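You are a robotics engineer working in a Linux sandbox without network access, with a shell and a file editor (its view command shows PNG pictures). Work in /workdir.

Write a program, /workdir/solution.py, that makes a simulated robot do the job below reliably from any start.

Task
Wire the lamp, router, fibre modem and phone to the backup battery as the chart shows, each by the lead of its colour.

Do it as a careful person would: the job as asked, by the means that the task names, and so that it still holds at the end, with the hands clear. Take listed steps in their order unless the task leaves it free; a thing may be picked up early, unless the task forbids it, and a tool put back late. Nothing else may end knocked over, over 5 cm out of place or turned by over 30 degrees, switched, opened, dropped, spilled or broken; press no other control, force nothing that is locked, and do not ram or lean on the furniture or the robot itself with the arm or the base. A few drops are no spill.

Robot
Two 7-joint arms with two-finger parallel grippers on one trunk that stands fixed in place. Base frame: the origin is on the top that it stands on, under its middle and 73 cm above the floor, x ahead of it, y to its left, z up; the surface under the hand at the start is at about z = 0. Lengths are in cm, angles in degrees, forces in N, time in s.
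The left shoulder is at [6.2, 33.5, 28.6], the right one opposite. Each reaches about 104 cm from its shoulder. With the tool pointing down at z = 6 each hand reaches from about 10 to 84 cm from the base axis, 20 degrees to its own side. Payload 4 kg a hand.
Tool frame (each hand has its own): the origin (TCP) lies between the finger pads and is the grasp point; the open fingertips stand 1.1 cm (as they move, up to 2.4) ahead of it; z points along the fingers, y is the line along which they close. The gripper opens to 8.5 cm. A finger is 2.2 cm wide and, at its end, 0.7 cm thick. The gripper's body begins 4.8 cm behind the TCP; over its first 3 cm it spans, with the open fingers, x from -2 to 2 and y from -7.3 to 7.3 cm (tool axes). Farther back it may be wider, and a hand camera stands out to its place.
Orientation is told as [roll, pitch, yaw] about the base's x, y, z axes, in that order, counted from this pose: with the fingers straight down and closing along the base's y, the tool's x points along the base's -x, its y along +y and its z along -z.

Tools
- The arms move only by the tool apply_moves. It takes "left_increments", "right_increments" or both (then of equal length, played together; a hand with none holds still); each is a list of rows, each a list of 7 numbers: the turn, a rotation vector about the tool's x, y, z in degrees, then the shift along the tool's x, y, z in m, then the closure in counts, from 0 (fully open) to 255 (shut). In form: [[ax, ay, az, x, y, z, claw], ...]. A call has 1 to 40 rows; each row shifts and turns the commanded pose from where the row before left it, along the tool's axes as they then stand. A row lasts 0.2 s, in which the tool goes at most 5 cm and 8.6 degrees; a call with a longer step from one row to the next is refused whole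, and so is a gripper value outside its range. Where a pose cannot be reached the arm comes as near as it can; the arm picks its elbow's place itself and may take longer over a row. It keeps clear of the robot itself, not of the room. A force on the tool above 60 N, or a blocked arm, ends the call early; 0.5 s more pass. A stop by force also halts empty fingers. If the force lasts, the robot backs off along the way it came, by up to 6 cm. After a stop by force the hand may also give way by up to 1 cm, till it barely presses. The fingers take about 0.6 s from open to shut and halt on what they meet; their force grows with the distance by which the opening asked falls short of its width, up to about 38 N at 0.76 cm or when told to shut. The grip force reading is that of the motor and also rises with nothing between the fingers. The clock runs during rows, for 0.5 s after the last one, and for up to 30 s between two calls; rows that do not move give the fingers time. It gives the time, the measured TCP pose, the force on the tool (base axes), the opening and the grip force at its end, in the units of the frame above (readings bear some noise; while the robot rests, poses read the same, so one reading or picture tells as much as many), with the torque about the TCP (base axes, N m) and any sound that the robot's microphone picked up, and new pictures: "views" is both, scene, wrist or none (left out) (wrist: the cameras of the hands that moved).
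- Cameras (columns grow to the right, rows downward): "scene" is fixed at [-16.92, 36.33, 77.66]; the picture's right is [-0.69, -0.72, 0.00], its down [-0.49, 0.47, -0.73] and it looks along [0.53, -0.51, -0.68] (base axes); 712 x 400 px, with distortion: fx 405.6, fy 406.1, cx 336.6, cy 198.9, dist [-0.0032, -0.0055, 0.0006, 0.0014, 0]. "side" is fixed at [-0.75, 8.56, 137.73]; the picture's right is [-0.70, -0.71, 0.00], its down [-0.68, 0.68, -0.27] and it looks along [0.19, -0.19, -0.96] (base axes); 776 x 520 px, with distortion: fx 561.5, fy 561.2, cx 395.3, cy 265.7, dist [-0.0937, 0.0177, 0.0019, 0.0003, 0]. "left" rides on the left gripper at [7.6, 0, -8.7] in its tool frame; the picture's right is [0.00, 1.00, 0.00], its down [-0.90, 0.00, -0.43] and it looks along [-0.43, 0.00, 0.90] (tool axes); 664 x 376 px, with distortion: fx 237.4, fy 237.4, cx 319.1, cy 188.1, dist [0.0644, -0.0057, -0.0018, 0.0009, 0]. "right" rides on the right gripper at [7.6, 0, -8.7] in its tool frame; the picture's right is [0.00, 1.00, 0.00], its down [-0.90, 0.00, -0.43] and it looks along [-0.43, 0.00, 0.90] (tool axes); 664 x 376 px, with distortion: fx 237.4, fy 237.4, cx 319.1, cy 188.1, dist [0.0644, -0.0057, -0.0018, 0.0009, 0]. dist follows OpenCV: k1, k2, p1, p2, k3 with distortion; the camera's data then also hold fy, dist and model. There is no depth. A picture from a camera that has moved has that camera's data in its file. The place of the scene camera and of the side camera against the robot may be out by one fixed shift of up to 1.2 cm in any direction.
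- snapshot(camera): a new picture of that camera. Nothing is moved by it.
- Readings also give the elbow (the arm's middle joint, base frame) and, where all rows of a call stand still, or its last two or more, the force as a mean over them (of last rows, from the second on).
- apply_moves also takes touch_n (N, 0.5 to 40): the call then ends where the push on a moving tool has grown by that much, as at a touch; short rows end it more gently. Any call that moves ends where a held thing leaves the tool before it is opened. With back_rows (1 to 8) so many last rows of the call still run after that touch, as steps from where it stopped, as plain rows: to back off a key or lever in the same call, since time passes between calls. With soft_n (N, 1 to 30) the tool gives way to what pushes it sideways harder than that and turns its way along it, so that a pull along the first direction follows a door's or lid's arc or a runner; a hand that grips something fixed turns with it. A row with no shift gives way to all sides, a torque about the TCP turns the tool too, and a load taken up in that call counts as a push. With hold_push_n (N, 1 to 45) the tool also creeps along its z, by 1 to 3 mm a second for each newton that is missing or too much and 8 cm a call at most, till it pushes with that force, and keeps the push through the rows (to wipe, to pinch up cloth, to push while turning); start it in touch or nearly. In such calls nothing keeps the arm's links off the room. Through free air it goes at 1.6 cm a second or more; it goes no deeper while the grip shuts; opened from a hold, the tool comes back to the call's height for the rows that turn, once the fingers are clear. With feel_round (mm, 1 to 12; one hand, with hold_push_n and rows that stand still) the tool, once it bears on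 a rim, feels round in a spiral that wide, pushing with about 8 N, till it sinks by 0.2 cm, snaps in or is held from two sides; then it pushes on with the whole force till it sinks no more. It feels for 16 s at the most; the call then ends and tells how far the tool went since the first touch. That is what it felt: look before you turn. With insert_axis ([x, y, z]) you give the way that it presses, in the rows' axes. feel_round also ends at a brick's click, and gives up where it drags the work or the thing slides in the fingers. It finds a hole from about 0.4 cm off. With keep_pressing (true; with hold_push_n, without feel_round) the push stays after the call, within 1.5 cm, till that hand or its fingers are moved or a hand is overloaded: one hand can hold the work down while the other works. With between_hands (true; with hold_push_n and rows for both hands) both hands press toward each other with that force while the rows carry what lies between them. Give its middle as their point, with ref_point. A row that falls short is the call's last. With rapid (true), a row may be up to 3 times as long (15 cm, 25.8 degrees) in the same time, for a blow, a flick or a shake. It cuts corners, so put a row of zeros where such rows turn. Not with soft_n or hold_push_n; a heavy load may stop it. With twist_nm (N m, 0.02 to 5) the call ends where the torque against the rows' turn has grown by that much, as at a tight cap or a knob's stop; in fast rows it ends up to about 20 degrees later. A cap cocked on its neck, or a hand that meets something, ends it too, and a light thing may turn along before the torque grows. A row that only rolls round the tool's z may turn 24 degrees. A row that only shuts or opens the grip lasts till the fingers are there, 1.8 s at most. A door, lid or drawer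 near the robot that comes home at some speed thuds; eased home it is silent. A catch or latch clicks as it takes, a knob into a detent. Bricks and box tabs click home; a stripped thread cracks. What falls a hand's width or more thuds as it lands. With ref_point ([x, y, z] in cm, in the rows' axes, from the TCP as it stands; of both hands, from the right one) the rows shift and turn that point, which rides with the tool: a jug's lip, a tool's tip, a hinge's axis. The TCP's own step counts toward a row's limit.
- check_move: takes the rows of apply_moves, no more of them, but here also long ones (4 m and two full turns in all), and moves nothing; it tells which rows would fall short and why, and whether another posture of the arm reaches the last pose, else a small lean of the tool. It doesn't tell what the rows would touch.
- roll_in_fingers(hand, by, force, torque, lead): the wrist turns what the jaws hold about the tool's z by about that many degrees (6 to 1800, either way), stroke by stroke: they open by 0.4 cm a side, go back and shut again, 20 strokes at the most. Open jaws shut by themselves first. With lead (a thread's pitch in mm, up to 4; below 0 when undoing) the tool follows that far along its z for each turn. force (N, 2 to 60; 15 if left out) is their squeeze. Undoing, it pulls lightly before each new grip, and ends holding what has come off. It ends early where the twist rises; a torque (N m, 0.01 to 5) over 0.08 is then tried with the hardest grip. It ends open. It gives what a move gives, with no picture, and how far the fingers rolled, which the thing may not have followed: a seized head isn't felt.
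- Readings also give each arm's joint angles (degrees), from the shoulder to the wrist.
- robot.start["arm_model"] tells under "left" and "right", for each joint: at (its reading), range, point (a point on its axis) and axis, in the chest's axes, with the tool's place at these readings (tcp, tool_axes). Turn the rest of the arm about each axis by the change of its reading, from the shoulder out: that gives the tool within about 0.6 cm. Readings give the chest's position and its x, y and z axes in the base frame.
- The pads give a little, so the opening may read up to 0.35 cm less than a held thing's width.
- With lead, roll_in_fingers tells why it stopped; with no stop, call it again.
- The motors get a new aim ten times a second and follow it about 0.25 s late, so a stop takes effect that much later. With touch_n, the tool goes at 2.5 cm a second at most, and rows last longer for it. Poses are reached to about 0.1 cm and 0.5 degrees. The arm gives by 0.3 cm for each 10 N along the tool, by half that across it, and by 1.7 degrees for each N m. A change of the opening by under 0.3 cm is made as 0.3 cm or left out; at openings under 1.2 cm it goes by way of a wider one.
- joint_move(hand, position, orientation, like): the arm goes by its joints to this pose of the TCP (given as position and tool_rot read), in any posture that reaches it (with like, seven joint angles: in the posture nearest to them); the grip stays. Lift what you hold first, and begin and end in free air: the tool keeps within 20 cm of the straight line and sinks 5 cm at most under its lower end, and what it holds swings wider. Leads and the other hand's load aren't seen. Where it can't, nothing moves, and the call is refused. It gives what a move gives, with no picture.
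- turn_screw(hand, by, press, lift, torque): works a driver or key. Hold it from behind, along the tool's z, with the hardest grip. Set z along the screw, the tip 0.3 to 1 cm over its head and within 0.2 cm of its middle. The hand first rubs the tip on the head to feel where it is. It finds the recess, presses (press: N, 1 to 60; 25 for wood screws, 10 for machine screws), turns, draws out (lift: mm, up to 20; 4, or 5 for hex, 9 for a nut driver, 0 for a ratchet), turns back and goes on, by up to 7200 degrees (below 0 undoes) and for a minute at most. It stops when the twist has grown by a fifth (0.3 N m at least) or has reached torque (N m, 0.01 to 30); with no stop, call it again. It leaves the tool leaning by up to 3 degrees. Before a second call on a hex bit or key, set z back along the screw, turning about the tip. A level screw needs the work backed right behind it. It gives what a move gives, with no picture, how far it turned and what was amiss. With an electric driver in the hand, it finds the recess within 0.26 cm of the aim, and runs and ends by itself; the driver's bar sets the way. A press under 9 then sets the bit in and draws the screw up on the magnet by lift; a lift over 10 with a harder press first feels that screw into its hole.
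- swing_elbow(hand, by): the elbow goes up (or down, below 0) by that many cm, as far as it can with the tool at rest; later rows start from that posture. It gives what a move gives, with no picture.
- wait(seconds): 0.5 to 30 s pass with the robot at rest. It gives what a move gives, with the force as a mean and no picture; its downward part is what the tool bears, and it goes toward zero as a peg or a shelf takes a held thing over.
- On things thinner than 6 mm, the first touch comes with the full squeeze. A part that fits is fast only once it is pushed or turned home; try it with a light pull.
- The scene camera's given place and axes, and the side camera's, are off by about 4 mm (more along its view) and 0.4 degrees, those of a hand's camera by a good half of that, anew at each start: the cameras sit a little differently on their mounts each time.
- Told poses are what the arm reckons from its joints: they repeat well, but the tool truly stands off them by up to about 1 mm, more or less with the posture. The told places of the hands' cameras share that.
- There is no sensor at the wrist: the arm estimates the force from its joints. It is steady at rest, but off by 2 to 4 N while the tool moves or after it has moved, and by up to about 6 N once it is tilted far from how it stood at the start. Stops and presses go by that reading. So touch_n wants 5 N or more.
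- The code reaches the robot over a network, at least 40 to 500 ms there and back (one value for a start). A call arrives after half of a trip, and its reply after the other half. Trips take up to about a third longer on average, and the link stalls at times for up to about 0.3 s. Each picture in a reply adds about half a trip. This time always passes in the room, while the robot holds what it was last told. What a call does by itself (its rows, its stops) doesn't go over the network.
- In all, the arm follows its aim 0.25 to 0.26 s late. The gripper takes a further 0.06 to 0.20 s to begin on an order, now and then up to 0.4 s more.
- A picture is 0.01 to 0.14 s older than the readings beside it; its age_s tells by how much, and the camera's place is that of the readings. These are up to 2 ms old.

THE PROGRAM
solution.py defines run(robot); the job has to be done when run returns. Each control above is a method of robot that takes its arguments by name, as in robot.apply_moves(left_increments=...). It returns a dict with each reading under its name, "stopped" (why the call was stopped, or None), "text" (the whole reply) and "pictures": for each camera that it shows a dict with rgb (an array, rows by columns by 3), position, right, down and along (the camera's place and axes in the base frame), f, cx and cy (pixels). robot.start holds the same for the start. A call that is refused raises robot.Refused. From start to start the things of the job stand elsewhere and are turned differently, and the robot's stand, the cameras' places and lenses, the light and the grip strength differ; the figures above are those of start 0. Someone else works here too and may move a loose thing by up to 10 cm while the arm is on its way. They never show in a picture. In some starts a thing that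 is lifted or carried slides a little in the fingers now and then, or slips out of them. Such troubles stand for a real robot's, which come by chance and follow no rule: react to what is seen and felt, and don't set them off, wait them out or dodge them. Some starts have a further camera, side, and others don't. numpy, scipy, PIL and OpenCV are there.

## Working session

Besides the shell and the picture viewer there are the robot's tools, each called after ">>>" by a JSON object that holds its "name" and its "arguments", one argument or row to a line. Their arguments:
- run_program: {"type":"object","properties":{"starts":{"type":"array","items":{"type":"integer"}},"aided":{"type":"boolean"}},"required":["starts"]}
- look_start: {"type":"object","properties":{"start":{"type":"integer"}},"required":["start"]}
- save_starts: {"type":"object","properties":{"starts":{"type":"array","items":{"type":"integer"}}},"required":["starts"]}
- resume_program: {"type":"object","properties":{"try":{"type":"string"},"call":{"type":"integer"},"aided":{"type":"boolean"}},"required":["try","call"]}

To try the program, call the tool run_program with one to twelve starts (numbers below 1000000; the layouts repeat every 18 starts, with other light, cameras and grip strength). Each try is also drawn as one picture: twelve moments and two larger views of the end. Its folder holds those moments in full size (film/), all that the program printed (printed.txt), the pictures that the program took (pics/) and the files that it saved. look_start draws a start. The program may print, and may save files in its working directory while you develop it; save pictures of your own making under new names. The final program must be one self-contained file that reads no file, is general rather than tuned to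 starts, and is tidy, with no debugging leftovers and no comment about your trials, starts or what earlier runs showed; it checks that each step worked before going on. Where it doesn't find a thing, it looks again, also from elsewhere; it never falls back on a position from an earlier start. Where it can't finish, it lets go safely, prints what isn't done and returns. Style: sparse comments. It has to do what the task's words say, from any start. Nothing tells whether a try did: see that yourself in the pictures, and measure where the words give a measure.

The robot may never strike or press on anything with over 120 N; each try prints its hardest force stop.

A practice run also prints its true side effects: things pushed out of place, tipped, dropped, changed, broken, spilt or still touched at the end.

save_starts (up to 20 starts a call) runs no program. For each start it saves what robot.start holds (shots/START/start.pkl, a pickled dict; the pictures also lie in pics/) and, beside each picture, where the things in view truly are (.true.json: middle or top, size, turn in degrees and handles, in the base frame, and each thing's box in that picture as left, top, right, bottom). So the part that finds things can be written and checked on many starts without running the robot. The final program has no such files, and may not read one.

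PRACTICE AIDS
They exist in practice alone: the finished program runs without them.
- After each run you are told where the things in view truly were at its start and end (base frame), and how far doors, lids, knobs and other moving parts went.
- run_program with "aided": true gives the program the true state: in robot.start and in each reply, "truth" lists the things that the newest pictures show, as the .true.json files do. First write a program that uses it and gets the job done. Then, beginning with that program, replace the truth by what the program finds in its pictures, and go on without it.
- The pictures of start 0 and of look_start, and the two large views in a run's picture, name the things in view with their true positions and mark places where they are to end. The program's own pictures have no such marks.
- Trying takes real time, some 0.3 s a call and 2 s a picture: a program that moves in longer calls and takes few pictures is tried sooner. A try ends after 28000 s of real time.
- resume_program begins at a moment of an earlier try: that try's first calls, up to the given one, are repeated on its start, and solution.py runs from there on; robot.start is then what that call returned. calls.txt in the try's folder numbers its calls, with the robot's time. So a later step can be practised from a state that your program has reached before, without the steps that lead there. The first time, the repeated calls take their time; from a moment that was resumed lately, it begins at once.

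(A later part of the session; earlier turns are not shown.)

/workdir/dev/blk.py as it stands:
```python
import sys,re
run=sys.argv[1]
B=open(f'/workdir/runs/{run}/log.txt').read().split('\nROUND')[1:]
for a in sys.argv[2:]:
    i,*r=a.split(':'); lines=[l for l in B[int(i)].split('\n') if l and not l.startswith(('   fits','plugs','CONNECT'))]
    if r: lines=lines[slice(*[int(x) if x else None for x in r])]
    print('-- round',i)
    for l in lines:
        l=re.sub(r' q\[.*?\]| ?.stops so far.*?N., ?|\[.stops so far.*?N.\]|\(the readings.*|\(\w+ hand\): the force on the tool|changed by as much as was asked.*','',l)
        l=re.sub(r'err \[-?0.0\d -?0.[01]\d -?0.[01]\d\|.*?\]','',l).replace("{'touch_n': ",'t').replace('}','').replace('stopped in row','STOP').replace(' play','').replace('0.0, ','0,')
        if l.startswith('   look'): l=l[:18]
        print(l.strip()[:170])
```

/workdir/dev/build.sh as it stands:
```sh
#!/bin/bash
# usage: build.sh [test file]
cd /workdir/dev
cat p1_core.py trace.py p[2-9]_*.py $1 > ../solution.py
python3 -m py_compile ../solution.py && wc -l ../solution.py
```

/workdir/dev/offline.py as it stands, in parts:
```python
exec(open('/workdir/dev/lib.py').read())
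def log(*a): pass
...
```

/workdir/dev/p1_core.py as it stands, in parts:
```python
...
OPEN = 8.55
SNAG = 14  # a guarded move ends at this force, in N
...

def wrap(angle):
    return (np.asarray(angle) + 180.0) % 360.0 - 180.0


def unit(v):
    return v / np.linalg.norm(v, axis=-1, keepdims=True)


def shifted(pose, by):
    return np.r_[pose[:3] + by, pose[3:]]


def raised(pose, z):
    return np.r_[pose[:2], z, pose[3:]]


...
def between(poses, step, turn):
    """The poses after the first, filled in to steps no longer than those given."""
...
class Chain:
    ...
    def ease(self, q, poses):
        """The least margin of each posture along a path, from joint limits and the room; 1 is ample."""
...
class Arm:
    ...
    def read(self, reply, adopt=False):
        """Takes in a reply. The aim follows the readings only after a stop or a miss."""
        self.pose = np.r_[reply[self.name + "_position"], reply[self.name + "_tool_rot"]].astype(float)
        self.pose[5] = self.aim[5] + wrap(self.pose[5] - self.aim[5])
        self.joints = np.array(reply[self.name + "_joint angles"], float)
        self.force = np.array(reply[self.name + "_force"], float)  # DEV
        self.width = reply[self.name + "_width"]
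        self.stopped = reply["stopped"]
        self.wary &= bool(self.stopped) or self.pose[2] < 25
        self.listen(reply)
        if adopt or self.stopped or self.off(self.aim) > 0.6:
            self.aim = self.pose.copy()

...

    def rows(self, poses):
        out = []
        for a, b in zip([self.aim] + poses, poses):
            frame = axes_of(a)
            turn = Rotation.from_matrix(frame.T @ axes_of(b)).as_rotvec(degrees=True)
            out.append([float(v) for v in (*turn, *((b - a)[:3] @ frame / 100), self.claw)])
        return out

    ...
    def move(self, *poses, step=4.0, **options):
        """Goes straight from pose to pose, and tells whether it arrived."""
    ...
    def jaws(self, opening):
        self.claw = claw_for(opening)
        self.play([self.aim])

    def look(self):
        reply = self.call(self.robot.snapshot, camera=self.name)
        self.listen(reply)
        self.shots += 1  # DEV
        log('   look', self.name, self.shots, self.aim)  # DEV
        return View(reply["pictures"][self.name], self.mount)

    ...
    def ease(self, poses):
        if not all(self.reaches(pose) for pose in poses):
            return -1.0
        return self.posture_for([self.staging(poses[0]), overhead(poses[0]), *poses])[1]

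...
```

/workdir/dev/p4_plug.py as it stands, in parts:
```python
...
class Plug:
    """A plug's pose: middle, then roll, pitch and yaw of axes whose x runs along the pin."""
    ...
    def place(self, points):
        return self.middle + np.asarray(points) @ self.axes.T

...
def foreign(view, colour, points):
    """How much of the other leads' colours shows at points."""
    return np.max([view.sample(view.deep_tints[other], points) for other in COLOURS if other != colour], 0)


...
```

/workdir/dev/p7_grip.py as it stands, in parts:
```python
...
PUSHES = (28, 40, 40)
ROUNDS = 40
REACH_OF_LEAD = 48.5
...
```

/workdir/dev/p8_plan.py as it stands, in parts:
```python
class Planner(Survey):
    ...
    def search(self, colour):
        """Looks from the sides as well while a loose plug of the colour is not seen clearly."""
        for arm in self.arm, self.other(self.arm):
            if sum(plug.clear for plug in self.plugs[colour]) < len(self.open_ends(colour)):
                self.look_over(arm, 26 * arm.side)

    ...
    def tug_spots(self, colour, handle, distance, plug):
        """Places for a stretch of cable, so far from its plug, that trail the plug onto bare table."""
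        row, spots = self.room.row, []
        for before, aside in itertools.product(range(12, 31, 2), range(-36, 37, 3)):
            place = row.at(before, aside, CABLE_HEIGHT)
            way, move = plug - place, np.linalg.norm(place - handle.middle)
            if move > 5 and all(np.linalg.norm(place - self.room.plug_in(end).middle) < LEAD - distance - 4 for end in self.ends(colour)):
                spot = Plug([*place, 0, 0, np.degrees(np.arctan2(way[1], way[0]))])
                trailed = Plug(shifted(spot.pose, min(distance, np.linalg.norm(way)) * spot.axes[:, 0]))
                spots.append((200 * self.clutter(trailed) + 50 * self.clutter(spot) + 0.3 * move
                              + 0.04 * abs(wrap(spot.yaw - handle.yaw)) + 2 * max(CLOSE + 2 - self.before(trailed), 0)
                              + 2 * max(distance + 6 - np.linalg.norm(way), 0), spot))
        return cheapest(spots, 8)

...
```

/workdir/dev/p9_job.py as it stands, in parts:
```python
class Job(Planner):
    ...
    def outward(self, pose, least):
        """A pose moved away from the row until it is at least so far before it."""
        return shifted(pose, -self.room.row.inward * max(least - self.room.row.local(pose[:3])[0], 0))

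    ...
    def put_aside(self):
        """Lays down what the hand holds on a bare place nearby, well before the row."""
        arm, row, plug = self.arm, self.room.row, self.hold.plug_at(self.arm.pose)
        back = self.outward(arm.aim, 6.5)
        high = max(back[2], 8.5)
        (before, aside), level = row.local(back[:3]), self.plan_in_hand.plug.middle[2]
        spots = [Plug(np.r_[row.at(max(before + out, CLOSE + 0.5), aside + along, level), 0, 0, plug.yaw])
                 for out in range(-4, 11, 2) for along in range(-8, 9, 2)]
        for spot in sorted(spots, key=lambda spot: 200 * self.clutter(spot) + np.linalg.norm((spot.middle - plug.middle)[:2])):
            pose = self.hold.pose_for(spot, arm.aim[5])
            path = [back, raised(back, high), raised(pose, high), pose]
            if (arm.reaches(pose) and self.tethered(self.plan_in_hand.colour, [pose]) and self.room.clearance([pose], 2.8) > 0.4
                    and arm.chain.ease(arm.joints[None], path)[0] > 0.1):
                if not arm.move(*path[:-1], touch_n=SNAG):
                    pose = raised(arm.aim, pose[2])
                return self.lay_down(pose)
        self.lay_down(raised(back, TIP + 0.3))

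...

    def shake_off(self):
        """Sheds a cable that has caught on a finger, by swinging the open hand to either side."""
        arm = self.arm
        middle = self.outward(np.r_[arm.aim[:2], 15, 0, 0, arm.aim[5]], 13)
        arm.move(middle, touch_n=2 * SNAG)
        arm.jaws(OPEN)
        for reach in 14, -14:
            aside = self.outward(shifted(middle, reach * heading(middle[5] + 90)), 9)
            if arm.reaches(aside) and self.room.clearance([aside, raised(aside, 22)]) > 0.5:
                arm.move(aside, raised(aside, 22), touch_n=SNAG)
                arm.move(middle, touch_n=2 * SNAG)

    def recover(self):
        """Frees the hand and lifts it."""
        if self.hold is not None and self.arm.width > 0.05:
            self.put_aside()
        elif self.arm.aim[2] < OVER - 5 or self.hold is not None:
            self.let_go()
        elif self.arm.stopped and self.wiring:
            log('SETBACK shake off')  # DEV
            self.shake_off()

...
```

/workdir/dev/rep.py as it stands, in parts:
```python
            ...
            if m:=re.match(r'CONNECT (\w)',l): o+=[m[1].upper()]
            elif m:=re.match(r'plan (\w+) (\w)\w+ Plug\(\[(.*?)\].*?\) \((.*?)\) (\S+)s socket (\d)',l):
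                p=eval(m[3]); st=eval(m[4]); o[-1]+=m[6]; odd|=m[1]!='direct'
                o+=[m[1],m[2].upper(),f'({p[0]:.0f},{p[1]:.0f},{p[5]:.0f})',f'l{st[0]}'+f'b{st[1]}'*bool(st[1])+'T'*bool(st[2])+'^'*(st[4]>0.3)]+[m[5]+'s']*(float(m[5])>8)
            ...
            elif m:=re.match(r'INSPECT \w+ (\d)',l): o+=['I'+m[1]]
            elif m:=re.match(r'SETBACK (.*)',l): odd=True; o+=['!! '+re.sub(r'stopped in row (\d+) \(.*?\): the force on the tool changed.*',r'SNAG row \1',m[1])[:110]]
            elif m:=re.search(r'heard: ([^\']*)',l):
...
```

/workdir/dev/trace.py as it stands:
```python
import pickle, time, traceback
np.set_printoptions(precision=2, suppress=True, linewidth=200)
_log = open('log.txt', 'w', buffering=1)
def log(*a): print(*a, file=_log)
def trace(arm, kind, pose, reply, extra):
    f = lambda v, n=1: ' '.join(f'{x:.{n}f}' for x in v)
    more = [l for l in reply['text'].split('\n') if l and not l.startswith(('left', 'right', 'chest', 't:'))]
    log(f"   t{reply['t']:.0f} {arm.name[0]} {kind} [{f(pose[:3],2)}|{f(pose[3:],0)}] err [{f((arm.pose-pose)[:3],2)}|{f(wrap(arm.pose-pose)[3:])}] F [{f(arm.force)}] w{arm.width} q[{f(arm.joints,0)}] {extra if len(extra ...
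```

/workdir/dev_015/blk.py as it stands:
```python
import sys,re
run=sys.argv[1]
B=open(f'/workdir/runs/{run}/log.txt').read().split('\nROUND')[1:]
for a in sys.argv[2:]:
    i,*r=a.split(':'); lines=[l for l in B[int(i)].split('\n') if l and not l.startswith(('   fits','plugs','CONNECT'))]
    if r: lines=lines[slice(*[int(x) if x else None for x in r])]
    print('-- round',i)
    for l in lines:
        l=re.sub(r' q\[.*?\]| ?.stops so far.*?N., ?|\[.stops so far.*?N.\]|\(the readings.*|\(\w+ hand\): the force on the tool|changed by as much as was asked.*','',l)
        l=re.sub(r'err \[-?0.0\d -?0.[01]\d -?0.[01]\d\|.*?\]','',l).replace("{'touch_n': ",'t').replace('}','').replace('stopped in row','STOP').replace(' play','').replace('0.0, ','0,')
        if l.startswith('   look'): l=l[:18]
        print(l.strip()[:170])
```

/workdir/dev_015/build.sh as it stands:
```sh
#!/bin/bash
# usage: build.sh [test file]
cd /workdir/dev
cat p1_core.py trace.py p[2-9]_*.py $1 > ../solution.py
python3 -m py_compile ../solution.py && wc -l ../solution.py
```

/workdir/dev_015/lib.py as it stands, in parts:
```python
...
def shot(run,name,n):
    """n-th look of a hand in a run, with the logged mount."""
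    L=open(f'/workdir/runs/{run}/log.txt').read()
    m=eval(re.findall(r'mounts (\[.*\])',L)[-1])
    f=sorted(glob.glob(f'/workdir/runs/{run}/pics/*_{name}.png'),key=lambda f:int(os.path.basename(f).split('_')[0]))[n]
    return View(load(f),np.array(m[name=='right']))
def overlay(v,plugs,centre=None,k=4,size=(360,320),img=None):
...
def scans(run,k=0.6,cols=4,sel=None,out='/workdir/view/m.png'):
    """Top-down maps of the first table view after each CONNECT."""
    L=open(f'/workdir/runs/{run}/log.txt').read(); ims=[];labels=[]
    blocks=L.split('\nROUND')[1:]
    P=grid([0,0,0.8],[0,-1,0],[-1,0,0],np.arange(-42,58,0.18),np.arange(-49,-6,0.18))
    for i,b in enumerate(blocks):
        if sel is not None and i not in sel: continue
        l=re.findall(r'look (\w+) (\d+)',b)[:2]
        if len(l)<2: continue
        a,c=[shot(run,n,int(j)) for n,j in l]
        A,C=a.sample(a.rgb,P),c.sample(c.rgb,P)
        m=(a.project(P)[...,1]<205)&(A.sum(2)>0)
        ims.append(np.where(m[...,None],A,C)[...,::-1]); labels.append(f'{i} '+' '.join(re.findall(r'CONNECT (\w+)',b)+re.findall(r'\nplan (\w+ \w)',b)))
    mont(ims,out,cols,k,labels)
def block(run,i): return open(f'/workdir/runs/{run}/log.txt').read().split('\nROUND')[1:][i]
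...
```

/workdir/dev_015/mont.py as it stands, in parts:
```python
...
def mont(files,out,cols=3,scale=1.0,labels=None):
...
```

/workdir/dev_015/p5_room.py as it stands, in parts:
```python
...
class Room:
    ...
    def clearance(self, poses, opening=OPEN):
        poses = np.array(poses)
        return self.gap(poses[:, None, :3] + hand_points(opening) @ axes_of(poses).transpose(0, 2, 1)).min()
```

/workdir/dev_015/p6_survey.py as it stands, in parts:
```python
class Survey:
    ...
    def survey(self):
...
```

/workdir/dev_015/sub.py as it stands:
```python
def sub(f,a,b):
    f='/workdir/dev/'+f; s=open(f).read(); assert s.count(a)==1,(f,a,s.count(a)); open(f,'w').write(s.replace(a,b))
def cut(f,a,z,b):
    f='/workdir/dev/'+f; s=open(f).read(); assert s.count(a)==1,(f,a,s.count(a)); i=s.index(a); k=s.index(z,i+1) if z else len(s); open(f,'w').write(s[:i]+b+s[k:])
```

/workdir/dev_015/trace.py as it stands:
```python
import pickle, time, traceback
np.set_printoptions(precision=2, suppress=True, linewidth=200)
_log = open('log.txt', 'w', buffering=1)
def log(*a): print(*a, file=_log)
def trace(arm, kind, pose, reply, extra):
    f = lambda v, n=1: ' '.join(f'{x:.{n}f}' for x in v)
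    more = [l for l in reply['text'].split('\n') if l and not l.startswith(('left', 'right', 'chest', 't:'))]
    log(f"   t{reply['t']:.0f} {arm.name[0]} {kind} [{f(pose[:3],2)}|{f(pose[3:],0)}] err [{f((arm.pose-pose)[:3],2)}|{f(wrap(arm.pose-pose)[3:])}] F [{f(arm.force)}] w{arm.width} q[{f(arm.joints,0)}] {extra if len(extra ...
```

View /workdir/view/m.png

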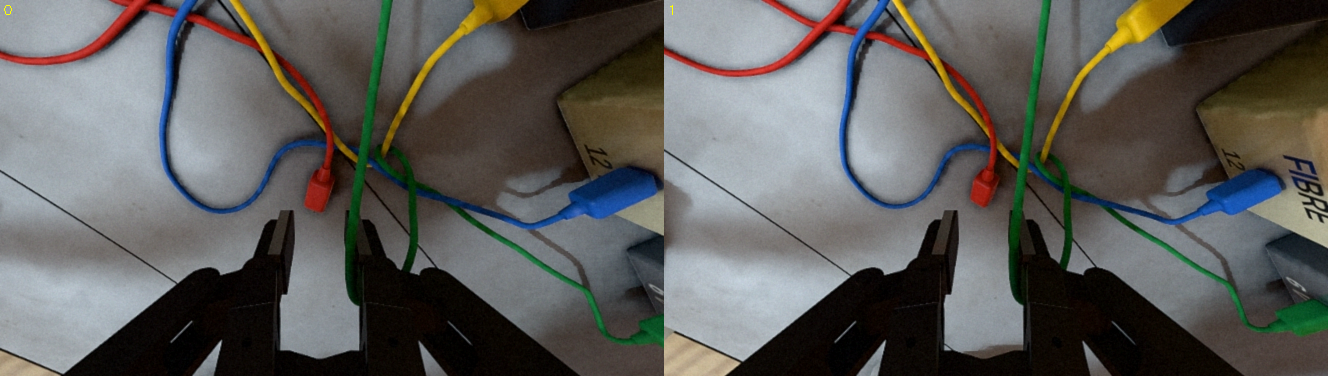

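```bash
cd /workdir; python3 - <<'E'
exec(open('/workdir/dev/sub.py').read())
sub('p1_core.py','''"_force"], float)  # DEV''','''"_force"], float)''')
sub('p1_core.py','''def wrap(angle):''','''def bearing(way):
    return np.degrees(np.arctan2(way[1], way[0]))


def wrap(angle):''')
sub('p1_core.py','''    def rows(self, poses):''','''    def pull(self):
        """The level direction in which something draws the hand, or zeros."""
        level = self.force * [1, 1, 0]
        return unit(level) if np.linalg.norm(level) > 2.5 else np.zeros(3)

    def rows(self, poses):''')
sub('p4_plug.py','np.degrees(np.arctan2(way[1], way[0]))','bearing(way)')
sub('p8_plan.py','np.degrees(np.arctan2(way[1], way[0]))','bearing(way)')
cut('p9_job.py','    def shake_off','    def recover','''    def shake_off(self):
        """Sheds a cable that has caught on a finger: the hand gives way, opens and turns that finger away from the pull."""
        arm, pull = self.arm, self.arm.pull()
        low = self.outward(np.r_[(arm.aim[:3] + 5 * pull)[:2], 9, 0, 0, arm.aim[5]], 10)
        arm.move(low, touch_n=2 * SNAG)
        arm.jaws(OPEN)
        joints, across = arm.joints[None], bearing(pull) - low[5]
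        for turn in sorted(wrap([across - 90, across + 90]), key=abs, reverse=True):
            for share in 1, 0.75, 0.5:
                turned = low + np.r_[np.zeros(5), share * turn]
                path = [low, turned, raised(turned, 24)]
                if arm.chain.ease(joints, path)[0] > 0.1 and self.room.clearance(between(path, 2.0, 10.0)) > 0.5:
                    log('shake', turn, share)  # DEV
                    if arm.move(*path[1:], touch_n=SNAG):
                        return
                    arm.move(raised(arm.aim, low[2]), low, touch_n=2 * SNAG)
                    break

''')
E
cat > /tmp/hook.txt <<'E'
def _work(self):
    self.wiring = self.survey()
    arm = self.arm
    for k in range(3):
        log('ROUND')
        if arm.move(raised(arm.aim, 24), touch_n=SNAG): break
        if k == 0: arm.look()
        self.shake_off()
    arm.look()
Job.work = _work
Arm.park = Job.recover = lambda self: None
E
python3 dev/resume.py 018_start63 15 0123467 >/dev/null; cat /tmp/hook.txt >> dev/t_resume.py; bash dev/build.sh t_resume.py
```

```text
1641 ../solution.py
```

>>> {"name": "resume_program", "arguments": {
  "try": "018_start63",
  "call": 447
}}

```text
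start 63: the program ran to its end; ended at 1053 s after 7 calls; force stops 0; side effects: none; picture: runs/020_start63/film.png
truly, at the start (base frame, cm): yellow lead middle [27.6, -37.8, 0.3]; yellow plug middle [32.6, -20.9, 0.8], turned 47.0 degrees; yellow plug middle [36.6, -25.5, 0.8], turned -171.0 degrees; red lead middle [34.5, 5.2, 0.3]; red plug middle [36.4, -6.2, 0.8], turned 41.0 degrees; red plug middle [40.6, -9.2, 0.8], turned 66.0 degrees; blue lead middle [39.4, 21.9, 0.3]; blue plug middle [35.8, 7.0, 0.8], turned 59.0 degrees; blue plug middle [40.5, 4.8, 0.8], turned 81.0 degrees; green lead middle [24.9, -38.1, 0.5]; green plug middle [23.1, -21.5, 0.8], turned 52.0 degrees; green plug middle [28.3, -21.9, 0.8], turned -88.0 degrees
truly, at the end (base frame, cm): yellow lead middle [37.3, 2.9, 1.9]; yellow plug middle [44.9, 29.4, 3.5], turned -30.0 degrees; yellow plug middle [44.9, -15.1, 3.4], turned 17.0 degrees; red lead middle [30.4, -3.2, 0.8]; red plug middle [45.0, -5.0, 3.5], turned -145.0 degrees; red plug middle [31.6, -17.9, 1.1], turned -145.0 degrees; blue lead middle [32.9, -12.7, 1.5]; blue plug middle [44.9, -28.4, 3.5], turned 12.0 degrees; blue plug middle [44.8, 0.0, 3.5], turned 134.0 degrees; green lead middle [39.7, -24.5, 3.5]; green plug middle [44.8, -10.1, 3.6], turned 157.0 degrees; green plug middle [45.0, -43.4, 3.5], turned 86.0 degrees
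Not done: the red lead is not plugged into its device
```

```bash
cd /workdir; python3 dev/blk.py 020_start63 0 | cut -c1-135;  python3 dev/blk.py 020_start63 1 | cut -c1-135
```

```text
-- round 0
t1038 r [31.24 -17.88 24.00|-0 1 -130] err [0.66 0.49 -13.25|-0.3 0.3 0.5] F [5.2 3.4 -6.1] w2.79 t14 ["STOP 1
look right 1 [
t1041 r [35.42 -15.14 9.00|0 0 -130] err [0.44 0.36 0.18|0.1 0.2 0.3] F [-1.7 -1.1 -0.4] w2.75 t28
t1042 r [35.42 -15.14 9.00|0 0 -130] err [0.42 0.35 0.17|0.1 0.2 0.3] F [-1.3 -0.9 -0.5] w8.51
shake -106.92148834060725 1
t1052 r [35.42 -15.14 24.00|0 0 -237] err [0.38 0.27 0.14|-0.4 -0.3 0.3] F [0.4 -0.8 -1.4] w8.51 t14
-- round 1
t1053 r [35.42 -15.14 24.00|0 0 -237] err [0.38 0.26 0.10|-0.3 -0.3 0.3] F [0.3 -0.9 -1.5] w8.51 t14
look right 2 [
```

```bash
cd /workdir; cat dev/resume.py | sed -n 1,14p | cut -c1-220; python3 dev/resume.py 018_start65 5 034 | head -3; cat /tmp/hook.txt >> dev/t_resume.py; bash dev/build.sh t_resume.py
```

```text
"""resume.py run round seated -> builds solution.py that carries on from that round; prints the call number"""
import sys,re,pickle,subprocess
run,rnd,seated=sys.argv[1],int(sys.argv[2]),sys.argv[3]
L=open(f'/workdir/runs/{run}/log.txt').read()
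n=int(run.split('start')[1])
st=pickle.load(open(f'/workdir/shots/{n%18}/start.pkl','rb'))
sockets=re.findall(r'sockets (\[.*\]) yaw (\S+)',L)[-1]; mounts=re.findall(r'mounts (\[.*\])',L)[-1]
head='\nROUND'.join(L.split('\nROUND')[:rnd+1])
calls=len(re.findall(r'^   t\d+ |^   look ',head,re.M)); last=re.findall(r'^   t(\d+) (\w) ',head,re.M)[-1]
open('/workdir/dev/t_resume.py','w').write(f'''

def _survey(self):
    sockets = np.array({sockets[0]})
    self.room = Room(Row(sockets[:4].mean(0), {sockets[1]}), sockets, self.arms)
1630 ../solution.py
call 184 t ('526', 'r')
183 522.9 s apply_moves
1641 ../solution.py
```

>>> {"name": "resume_program", "arguments": {
  "try": "018_start65",
  "call": 184
}}

```text
start 65: the program ran to its end; ended at 547 s after 7 calls; force stops 0; side effects: none; picture: runs/021_start65/film.png
truly, at the start (base frame, cm): yellow lead middle [34.4, -25.0, 0.3]; yellow plug middle [28.8, -8.9, 0.8], turned 109.0 degrees; yellow plug middle [34.0, -9.5, 0.8], turned 77.0 degrees; red lead middle [31.8, 27.2, 0.3]; red plug middle [25.0, 12.0, 0.8], turned 73.0 degrees; red plug middle [30.0, 10.6, 0.8], turned -51.0 degrees; blue lead middle [32.4, 15.4, 0.7]; blue plug middle [35.2, -0.6, 0.8], turned -133.0 degrees; blue plug middle [40.1, 0.9, 0.8], turned 163.0 degrees; green lead middle [27.3, -40.5, 0.3]; green plug middle [26.4, -23.9, 0.8], turned 61.0 degrees; green plug middle [31.6, -24.4, 0.8], turned 55.0 degrees
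truly, at the end (base frame, cm): yellow lead middle [35.9, 4.1, 2.1]; yellow plug middle [44.8, 29.4, 3.5], turned -109.0 degrees; yellow plug middle [44.9, -14.9, 3.6], turned 155.0 degrees; red lead middle [31.8, 27.2, 0.3]; red plug middle [25.0, 12.0, 0.8], turned 154.0 degrees; red plug middle [30.0, 10.6, 0.8], turned 159.0 degrees; blue lead middle [32.2, 12.0, 1.1]; blue plug middle [35.2, -0.6, 0.8], turned 105.0 degrees; blue plug middle [44.9, 0.0, 3.5], turned 102.0 degrees; green lead middle [30.7, -29.3, 0.3]; green plug middle [20.9, -21.3, 0.8], turned -4.0 degrees; green plug middle [30.7, -8.8, 0.8], turned 68.0 degrees
Not done: the red lead is not plugged into the battery; the red lead is not plugged into its device; the blue lead is not plugged into its device; the green lead is not plugged into the battery; the green lead is not plugged into its device
```

```bash
cd /workdir; grep -v "^mounts\|^sockets" runs/021_start65/log.txt | sed -E 's/ q\[.*\] \{/ {/; s/err \[[^]]*\]//' | cut -c1-110; python3 dev/resume.py 018_start65 10 02347 | head -2; cat /tmp/hook.txt >> dev/t_resume.py; bash dev/build.sh t_resume.py
```

```text
ROUND
   t530 r play [30.13 -10.30 24.00|-1 -13 58]  F [8.2 4.1 -3.6] w2.76 {'touch_n': 14} ["stopped in row 2 (righ
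   look right 1 [ 30.13 -10.3   13.67  -1.4  -13.3   58.5 ]
   t534 r play [34.60 -8.06 9.00|0 0 58]  F [1.0 -0.2 1.4] w2.76 {'touch_n': 28} 
   t536 r play [35.37 -7.85 9.09|-1 -1 58]  F [1.3 0.5 0.7] w8.52 q[75 35 48 118 -38 43 -125]  
shake 58.065051177077976 1
   t545 r play [34.60 -8.06 24.00|0 0 117]  F [0.2 0.2 -0.2] w8.52 {'touch_n': 14} 
ROUND
   t546 r play [34.60 -8.06 24.00|0 0 117]  F [0.2 0.2 -0.2] w8.52 {'touch_n': 14} 
   look right 2 [ 34.6   -8.06  24.     0.     0.   116.57]
1630 ../solution.py
call 304 t ('923', 'r')
1641 ../solution.py
```

>>> {"name": "resume_program", "arguments": {
  "try": "018_start65",
  "call": 304
}}

```text
start 65: the program ran to its end; ended at 942 s after 7 calls; force stops 0; side effects: none; picture: runs/022_start65/film.png
truly, at the start (base frame, cm): yellow lead middle [34.4, -25.0, 0.3]; yellow plug middle [28.8, -8.9, 0.8], turned 109.0 degrees; yellow plug middle [34.0, -9.5, 0.8], turned 77.0 degrees; red lead middle [31.8, 27.2, 0.3]; red plug middle [25.0, 12.0, 0.8], turned 73.0 degrees; red plug middle [30.0, 10.6, 0.8], turned -51.0 degrees; blue lead middle [32.4, 15.4, 0.7]; blue plug middle [35.2, -0.6, 0.8], turned -133.0 degrees; blue plug middle [40.1, 0.9, 0.8], turned 163.0 degrees; green lead middle [27.3, -40.5, 0.3]; green plug middle [26.4, -23.9, 0.8], turned 61.0 degrees; green plug middle [31.6, -24.4, 0.8], turned 55.0 degrees
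truly, at the end (base frame, cm): yellow lead middle [36.1, 3.6, 1.9]; yellow plug middle [44.8, 29.4, 3.5], turned -86.0 degrees; yellow plug middle [44.7, -14.9, 3.6], turned 160.0 degrees; red lead middle [31.8, 27.2, 0.3]; red plug middle [24.6, 12.1, 0.8], turned 49.0 degrees; red plug middle [30.0, 10.6, 0.8], turned 78.0 degrees; blue lead middle [27.8, 1.9, 1.0]; blue plug middle [32.1, -14.7, 0.8], turned -145.0 degrees; blue plug middle [44.9, 0.0, 3.5], turned 119.0 degrees; green lead middle [39.3, -23.3, 3.2]; green plug middle [45.0, -10.0, 3.5], turned 102.0 degrees; green plug middle [45.0, -43.5, 3.5], turned 89.0 degrees
Not done: the red lead is not plugged into the battery; the red lead is not plugged into its device; the blue lead is not plugged into its device
```

```bash
cd /workdir; grep -v "^mounts\|^sockets" runs/022_start65/log.txt | sed -E 's/ q\[.*\] \{/ {/; s/err \[[^]]*\]//' | cut -c1-110; bash dev/build.sh; cat > /tmp/t8.py <<'E'
exec(open('/workdir/dev/lib.py').read())
def log(*a): pass
R=[]
for f in sorted(glob.glob('/workdir/runs/01[568]_*/log.txt')):
    run=f.split('/')[-2]; B=open(f).read().split('\nROUND')[1:]
    for i,b in enumerate(B):
        h=re.search(r'\nlow Plug\((\[.*?\]).*free Plug\((\[.*?\])',b)
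        if not h: continue
        colour=re.findall(r'CONNECT (\w+)',b)[-1]; kind=re.search(r'\nplan (\w+)',b)[1]
        n,j=re.findall(r'look (\w+) (\d+)',b[:h.start()])[-1]
        v=shot(run,n,int(j)); P=Plug(eval(h[2])); P=Plug(P.pose*[1,1,1,0,1,1])
        top=(foreign(v,colour,P.place([[[x,y,0.9] for y in np.linspace(-0.6,0.6,7)] for x in np.linspace(-1.2,1.2,7)])).max(1)>0.6).mean()
        sb=re.search(r'SETBACK (.*)',b[h.end():].split('INSPECT')[0]); hook=i+1<len(B) and 'shake off' in B[i+1]
        R.append((top,run[1:].replace('_start','.'),i,kind[0],'HOOK' if hook else re.sub('stopped.*force.*','SNAG',sb[1])[-18:] if sb else 'ok',v,P))
R.sort(key=lambda r:-r[0]); print(len(R))
print('; '.join(f'{r[0]:.1f} {r[1]}/{r[2]}{r[3]} {r[4]}' for r in R if r[0]>0.2 or r[4]=='HOOK'))
H=[r for r in R if r[4]=='HOOK']
mont([overlay(r[5],[r[6]],k=1.6,size=(200,260)) for r in H],'/workdir/view/m.png',6,1,[f'{r[1]}/{r[2]}' for r in H])
E
python3 /tmp/t8.py
```

```text
ROUND
   t925 r play [30.01 -13.33 24.00|1 -11 -28]  F [9.6 -0.7 -4.3] w2.81 {'touch_n': 14} ["stopped in row 1 (rig
   look right 1 [ 30.01 -13.33  11.22   0.7  -11.   -28.3 ]
   t929 r play [35.00 -13.69 9.00|0 0 -28]  F [0.6 0.8 0.6] w2.76 {'touch_n': 28} 
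   t931 r play [35.00 -13.69 9.00|0 0 -28]  F [0.5 0.6 0.6] w8.52 q[25 26 -11 122 10 33 109]  
shake 114.12956347515791 0.5
   t940 r play [35.00 -13.69 24.00|0 0 29]  F [0.9 0.0 0.8] w8.52 {'touch_n': 14} 
ROUND
   t941 r play [35.00 -13.69 24.00|0 0 29]  F [0.9 -0.1 0.9] w8.52 {'touch_n': 14} 
   look right 2 [ 35.   -13.69  24.     0.     0.    28.76]
1612 ../solution.py
397
1.0 15.33/6d ok; 1.0 15.35/13m ok; 1.0 16.45/10d ok; 0.9 18.63/31m ide the green plug; 0.9 18.63/32m e green lead alone; 0.6 15.32/12d SNAG; 0.6 18.53/8d SNAG; 0.6 18.63/33m e green lead alone; 0.4 15.13/8m ok; 0.4 16.36/11d ok; 0.4 18.49/11d HOOK; 0.4 18.65/9d HOOK; 0.3 15.35/19d SNAG; 0.3 18.49/13d side the blue plug; 0.3 18.49/15m SNAG; 0.3 18.63/8d he blue lead alone; 0.3 18.63/23d SNAG; 0.3 18.65/14d with its pin ahead; 0.0 15.29/5d HOOK; 0.0 16.41/3d HOOK; 0.0 16.45/14m HOOK; 0.0 18.63/14m HOOK; 0.0 18.65/4d HOOK
```

View /workdir/view/m.png

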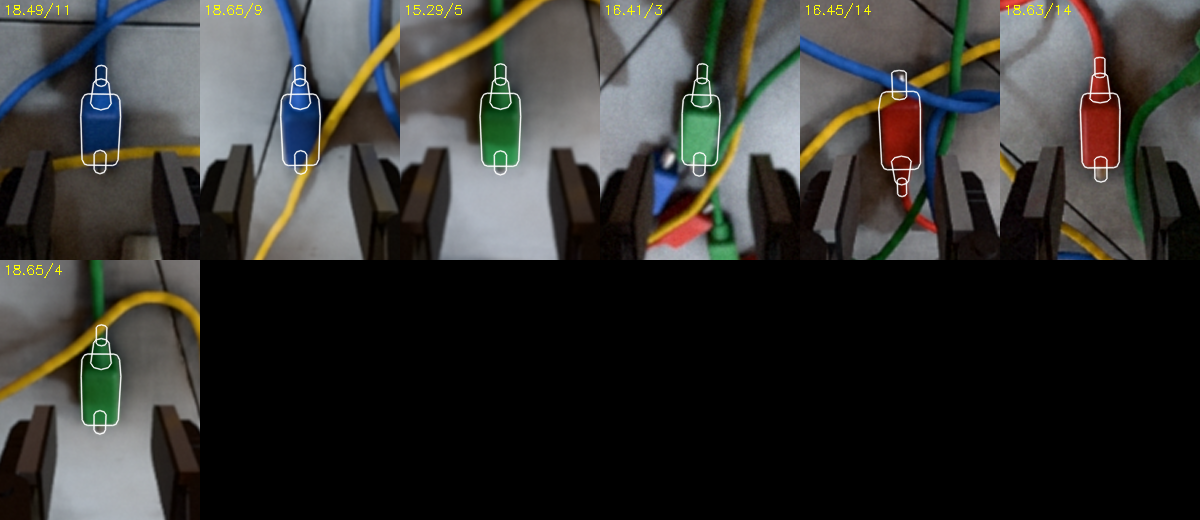

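```bash
cd /workdir; python3 - <<'E'
exec(open('/workdir/dev/sub.py').read())
sub('p9_job.py','''                if not arm.move(*path[:-1], touch_n=SNAG):
''','''                if not arm.move(*path[:-1], touch_n=SNAG):
                    arm.move(self.outward(shifted(arm.aim, 4 * arm.pull()), 6.5), touch_n=SNAG)
''')
sub('p9_job.py','''        elif self.arm.stopped and self.wiring:''','''        if self.arm.stopped and self.wiring:''')
sub('p9_job.py','''        arm.move(low, touch_n=2 * SNAG)
        arm.jaws(OPEN)''','''        if self.room.clearance([(arm.aim + low) / 2, low]) < 0.5:
            low = raised(self.outward(low, 13), 15)
        arm.move(low, touch_n=2 * SNAG)
        arm.jaws(OPEN)''')
sub('p7_grip.py','ROUNDS = 40','ROUNDS = 56')
exec(open('/workdir/dev/lib.py').read())
for r in 6,7:
  b=block('018_start59',r); b=b[b.index('inhand'):]
  for l in b.split('\n'):
    if l.startswith('   look'): continue
    l=re.sub(r' q\[.*?\]','',l); l=re.sub(r'["\']stopped in row (\d+).*',r'STOP',l); l=re.sub(r'\|[^\]]*\]',']',l); l=re.sub(r"'stops so far.*?'",'HARD',l)
    print(l.replace("'touch_n': ",'').replace(' play','').strip()[:105])
E
```

```text
inhand [-0.07  0.01 -0.17  1.  ]
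t564 l [42.89 -28.43 5.35] err [-0.06 -0.03 0.03] F [0.3 -0.2 0.3] w1.61 {14}
t566 l [44.49 -28.42 5.33] err [-0.77 -0.08 -0.00] F [0.4 -0.5 -0.6] w1.61 {6} [STOP
touch [-0.67 -0.07 -0.02]
t569 l [46.65 -28.42 5.33] err [-2.50 -0.09 0.02] F [2.6 0.4 -0.3] w1.61 {28} [STOP
pushed 28 [-0.26] False
t572 l [47.97 -28.42 5.33] err [-3.65 -0.13 0.09] F [0.1 2.4 -1.3] w1.61 {40} [STOP
pushed 40 [-0.14] False
t576 l [47.98 -28.42 5.33] err [-3.30 -0.15 -0.04] F [-34.8 14.7 8.8] w1.61 {40}
pushed 40 [0.1] False
t579 l [41.88 -28.57 5.29] err [2.75 0.01 -0.15] F [-9.9 10.0 3.4] w1.61 {40} ['heard: snap']
SETBACK the blue plug would not go home
t580 l [37.41 -28.50 8.50] err [7.17 -0.04 -3.39] F [1.7 3.6 -1.0] w1.61 {14} [STOP
t581 l [44.61 -28.56 4.65] err [-0.03 0.02 0.45] F [-0.8 7.3 5.7] w1.61 {14}
t582 l [44.61 -28.56 2.75] err [-0.03 0.01 2.36] F [1.3 4.0 -1.0] w1.61 {7} [STOP
t583 l [44.61 -28.56 4.63] err [-0.02 -0.08 0.45] F [2.0 1.7 -0.6] w2.76
t588 l [39.96 -28.63 10.10] err [-0.10 -0.06 0.25] F [3.2 0.2 -0.3] w2.76 {14}
INSPECT blue 6
t589 l [39.96 -28.63 12.00] err [-0.05 -0.02 0.32] F [2.4 -0.5 -0.9] w2.76 {14}
t590 l [39.96 -28.49 11.18] err [-0.03 -0.03 0.17] F [0.7 -0.1 1.5] w2.76 {14}
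seated [0.15] f1.00
t593 l [43.76 -28.49 7.75] err [0.03 -0.03 0.12] F [2.8 0.7 0.6] w2.76 {10}
t595 l [44.24 -28.49 5.29] err [-0.03 -0.06 0.09] F [3.7 0.0 0.9] w2.76 {8}
t596 l [44.24 -28.49 5.29] err [-0.02 -0.04 0.12] F [2.8 0.1 1.5] w1.61
t599 l [47.17 -28.49 5.29] err [-2.95 -0.06 0.14] F [1.9 0.8 -0.2] w1.61 {28} [STOP
pushed 28 [-0.17] False
t602 l [48.19 -28.49 5.29] err [-3.92 -0.06 0.19] F [1.6 1.6 0.3] w1.61 {40} [STOP
pushed 40 [-0.17] False
t605 l [48.21 -28.49 5.29] err [-3.83 -0.08 0.26] F [0.1 2.3 -0.6] w1.61 {40} [STOP
pushed 40 [-0.13] False
t608 l [41.50 -28.49 5.29] err [0.19 -0.05 0.48] F [3.2 -0.1 0.0] w1.61 {40} ['heard: pop']
SETBACK the blue plug would not go home
t611 l [37.39 -28.54 8.50] err [-0.04 -0.05 -0.04] F [2.4 -0.5 0.7] w1.61 {14}
t613 l [37.39 -28.54 4.71] err [-0.03 0.01 -0.07] F [1.0 -0.1 -0.3] w1.61 {14}
t615 l [37.39 -28.54 2.81] err [-0.01 -0.03 0.22] F [0.7 1.3 4.9] w1.61 {7}
t616 l [37.39 -28.54 2.81] err [-0.01 -0.02 0.20] F [1.1 -0.1 0.7] w2.76
t619 l [36.90 -28.54 8.26] err [-0.04 -0.03 -0.02] F [1.5 0.6 0.0] w2.76 {14}
inhand [-0.1   0.07 -0.17  1.  ]
t663 l [42.89 -28.40 5.48] err [-0.01 -0.07 0.07] F [1.6 0.3 -0.5] w1.61 {14}
t665 l [44.49 -28.36 5.45] err [-0.80 -0.12 0.02] F [1.6 -3.0 0.2] w1.61 {6} [STOP
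touch [-0.7  -0.1  -0.01]
t668 l [46.63 -28.36 5.45] err [-2.45 -0.13 0.04] F [3.2 -3.2 -1.2] w1.61 {28} [STOP
pushed 28 [-0.23] False
t672 l [48.00 -28.36 5.45] err [-3.65 -0.17 0.10] F [0.3 -0.1 -0.2] w1.61 {40} [STOP
pushed 40 [-0.13] False
t675 l [48.02 -28.36 5.45] err [-3.53 -0.20 0.11] F [1.5 1.6 1.0] w1.61 {40} [STOP
pushed 40 [-0.07] False
t678 l [41.31 -28.37 5.45] err [0.52 -0.19 0.40] F [1.7 0.6 1.1] w1.61 {40}
SETBACK the blue plug would not go home
t683 l [35.42 -34.46 8.50] err [-0.07 0.06 -0.03] F [0.2 0.2 0.4] w1.61 {14}
t685 l [35.42 -34.46 4.78] err [-0.08 0.08 -0.08] F [0.0 -0.7 1.9] w1.61 {14}
t687 l [35.42 -34.46 2.88] err [-0.01 0.07 -0.08] F [2.7 -0.9 0.3] w1.61 {7}
t688 l [35.42 -34.46 2.88] err [-0.04 0.03 -0.10] F [2.9 -0.5 0.3] w2.76
t691 l [34.94 -34.46 8.33] err [-0.07 0.03 -0.02] F [2.7 0.8 0.0] w2.76 {14}
INSPECT yellow 4
t693 l [34.94 -34.46 12.00] err [-0.09 0.04 -0.02] F [1.5 -1.0 -2.1] w2.76 {14}
t720 l [39.93 29.47 11.19] err [-0.07 0.01 -0.00] F [1.5 -0.4 -0.7] w2.76 {14}
seated [0.11] f1.00
t723 l [43.78 29.47 7.75] err [-0.11 0.02 -0.02] F [2.4 0.7 2.1] w2.76 {10}
t725 l [44.25 29.47 5.30] err [0.03 -0.01 -0.04] F [1.1 0.5 -0.9] w2.76 {8}
t726 l [44.25 29.47 5.30] err [0.02 -0.01 -0.06] F [1.3 1.0 0.5] w1.61
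t728 l [47.19 29.48 5.30] err [-2.89 -0.04 -0.07] F [0.9 -0.5 0.0] w1.61 {28} [STOP
pushed 28 [-0.09] False
t729 l [44.27 29.47 5.30] err [0.02 -0.03 -0.08] F [1.9 -0.8 0.1] w2.76
t733 l [39.93 29.47 10.75] err [0.03 -0.02 0.01] F [2.2 -1.1 0.3] w2.76 {14}
INSPECT blue 0
t734 l [39.93 29.47 12.00] err [0.09 -0.00 -0.03] F [1.3 0.2 -1.0] w2.76 {14}
t747 l [39.95 0.01 11.19] err [0.01 0.00 0.02] F [1.9 -0.7 0.4] w2.76 {14}
seated [0.01] f1.00
t750 l [43.89 0.01 7.76] err [0.05 0.01 0.00] F [1.0 0.6 -1.3] w2.76 {10}
t752 l [44.37 0.01 5.30] err [0.04 0.01 0.01] F [1.4 -0.1 0.7] w2.76 {8}
t753 l [44.37 0.01 5.30] err [0.04 0.00 0.04] F [1.5 0.1 1.0] w1.61
t755 l [47.31 0.01 5.30] err [-2.86 -0.02 0.06] F [1.6 -0.7 1.5] w1.61 {28} [STOP
pushed 28 [0.0] False
t756 l [44.39 0.01 5.30] err [0.06 -0.01 0.06] F [1.6 0.1 0.0] w2.76
t760 l [39.95 0.01 10.76] err [0.14 0.02 0.04] F [2.7 0.7 0.7] w2.76 {14}
INSPECT green 2
t761 l [39.95 0.01 12.00] err [0.06 0.04 0.08] F [0.3 0.7 -0.8] w2.76 {14}
t766 l [39.95 -9.99 11.18] err [0.05 0.00 -0.00] F [-0.7 -0.9 0.4] w2.76 {14}
seated [0.01] f1.00
t769 l [43.92 -9.99 7.74] err [0.05 0.02 -0.06] F [2.4 0.0 1.2] w2.76 {10}
t771 l [44.40 -9.99 5.29] err [0.04 -0.03 0.05] F [2.5 0.8 1.6] w2.76 {8}
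t772 l [44.40 -9.99 5.29] err [0.04 -0.03 0.06] F [2.4 0.5 2.0] w1.61
t774 l [47.33 -9.99 5.29] err [-2.87 -0.01 0.07] F [1.9 1.4 2.4] w1.61 {28} [STOP
pushed 28 [-0.01] False
t775 l [44.42 -9.99 5.29] err [0.04 -0.02 0.08] F [2.0 1.2 2.1] w2.76
t779 l [39.95 -9.99 10.74] err [0.04 0.04 0.10] F [0.8 0.7 1.4] w2.76 {14}
INSPECT yellow 3
t780 l [39.95 -9.99 12.00] err [0.03 -0.06 0.06] F [3.2 0.6 0.5] w2.76 {14}
t783 l [39.95 -14.99 11.18] err [-0.01 0.05 -0.03] F [2.7 1.3 0.5] w2.76 {14}
seated [0.25] f0.75
t786 l [43.69 -14.99 7.74] err [0.07 0.01 0.02] F [1.1 0.5 1.9] w2.76 {10}
t788 l [44.17 -14.99 5.29] err [0.09 -0.00 -0.01] F [1.3 0.2 0.6] w2.8 {8}
t789 l [44.17 -14.99 5.29] err [0.06 -0.01 0.00] F [0.4 -0.4 0.8] w1.61
t791 l [47.10 -14.99 5.29] err [-2.93 -0.12 0.03] F [0.3 1.3 1.7] w1.65 {28} [HARD, STOP
pushed 28 [-0.33] False
t792 l [44.17 -15.11 5.32] err [0.08 -0.03 0.01] F [2.3 0.0 0.5] w2.83  [HARD]
t795 l [39.95 -15.09 10.78] err [0.01 -0.05 0.01] F [3.4 0.3 0.0] w2.83 {14} [HARD]
INSPECT blue 6
t796 l [39.95 -15.09 12.00] err [0.03 -0.05 0.02] F [2.5 0.1 1.2] w2.83 {14} [HARD]
t803 l [39.96 -28.49 11.18] err [0.11 -0.05 -0.04] F [3.4 1.0 -0.5] w2.83 {14} [HARD]
seated [nan] f0.00
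INSPECT green 7
t804 l [40.00 -28.51 12.00] err [0.03 0.00 -0.01] F [3.0 0.1 0.1] w2.83 {14} [HARD]
t814 l [32.00 -18.51 31.00] err [-0.04 -0.07 0.04] F [1.7 -0.4 -1.1] w2.83 {14} [HARD]
t817 l joint [32.00 38.00 31.00] err [-0.04 0.02 -0.03] F [0.7 -0.9 -1.0] w2.83 [-10.  -6.   0. 111.   0.
t821 r joint [32.00 -12.00 31.00] err [0.02 -0.02 0.04] F [2.0 -0.5 -0.4] w8.5 [-26.  11. -76. 102.  11. 
t824 r [39.97 -43.50 11.18] err [-0.04 0.05 -0.06] F [1.9 1.3 1.0] w3.01  [HARD]
seated [-0.03] f1.00
t827 r [43.91 -43.49 7.75] err [0.08 0.01 -0.03] F [-1.7 0.8 2.3] w3.01 {10} [HARD]
t829 r [44.39 -43.49 5.29] err [-0.08 0.03 0.04] F [1.0 -0.4 2.6] w3.01 {8} [HARD]
t830 r [44.39 -43.49 5.29] err [0.06 0.00 0.06] F [2.3 -0.2 1.8] w1.61  [HARD]
t832 r [47.32 -43.49 5.29] err [-2.83 -0.02 0.08] F [1.0 -0.7 1.2] w1.61 {28} [HARD, STOP
pushed 28 [0.01] False
t834 r [44.41 -43.49 5.29] err [0.06 -0.01 0.07] F [1.1 -0.5 0.6] w2.76  [HARD]
t837 r [39.97 -43.50 10.75] err [0.11 -0.02 0.07] F [2.1 -0.2 -2.3] w2.76 {14} [HARD]
```

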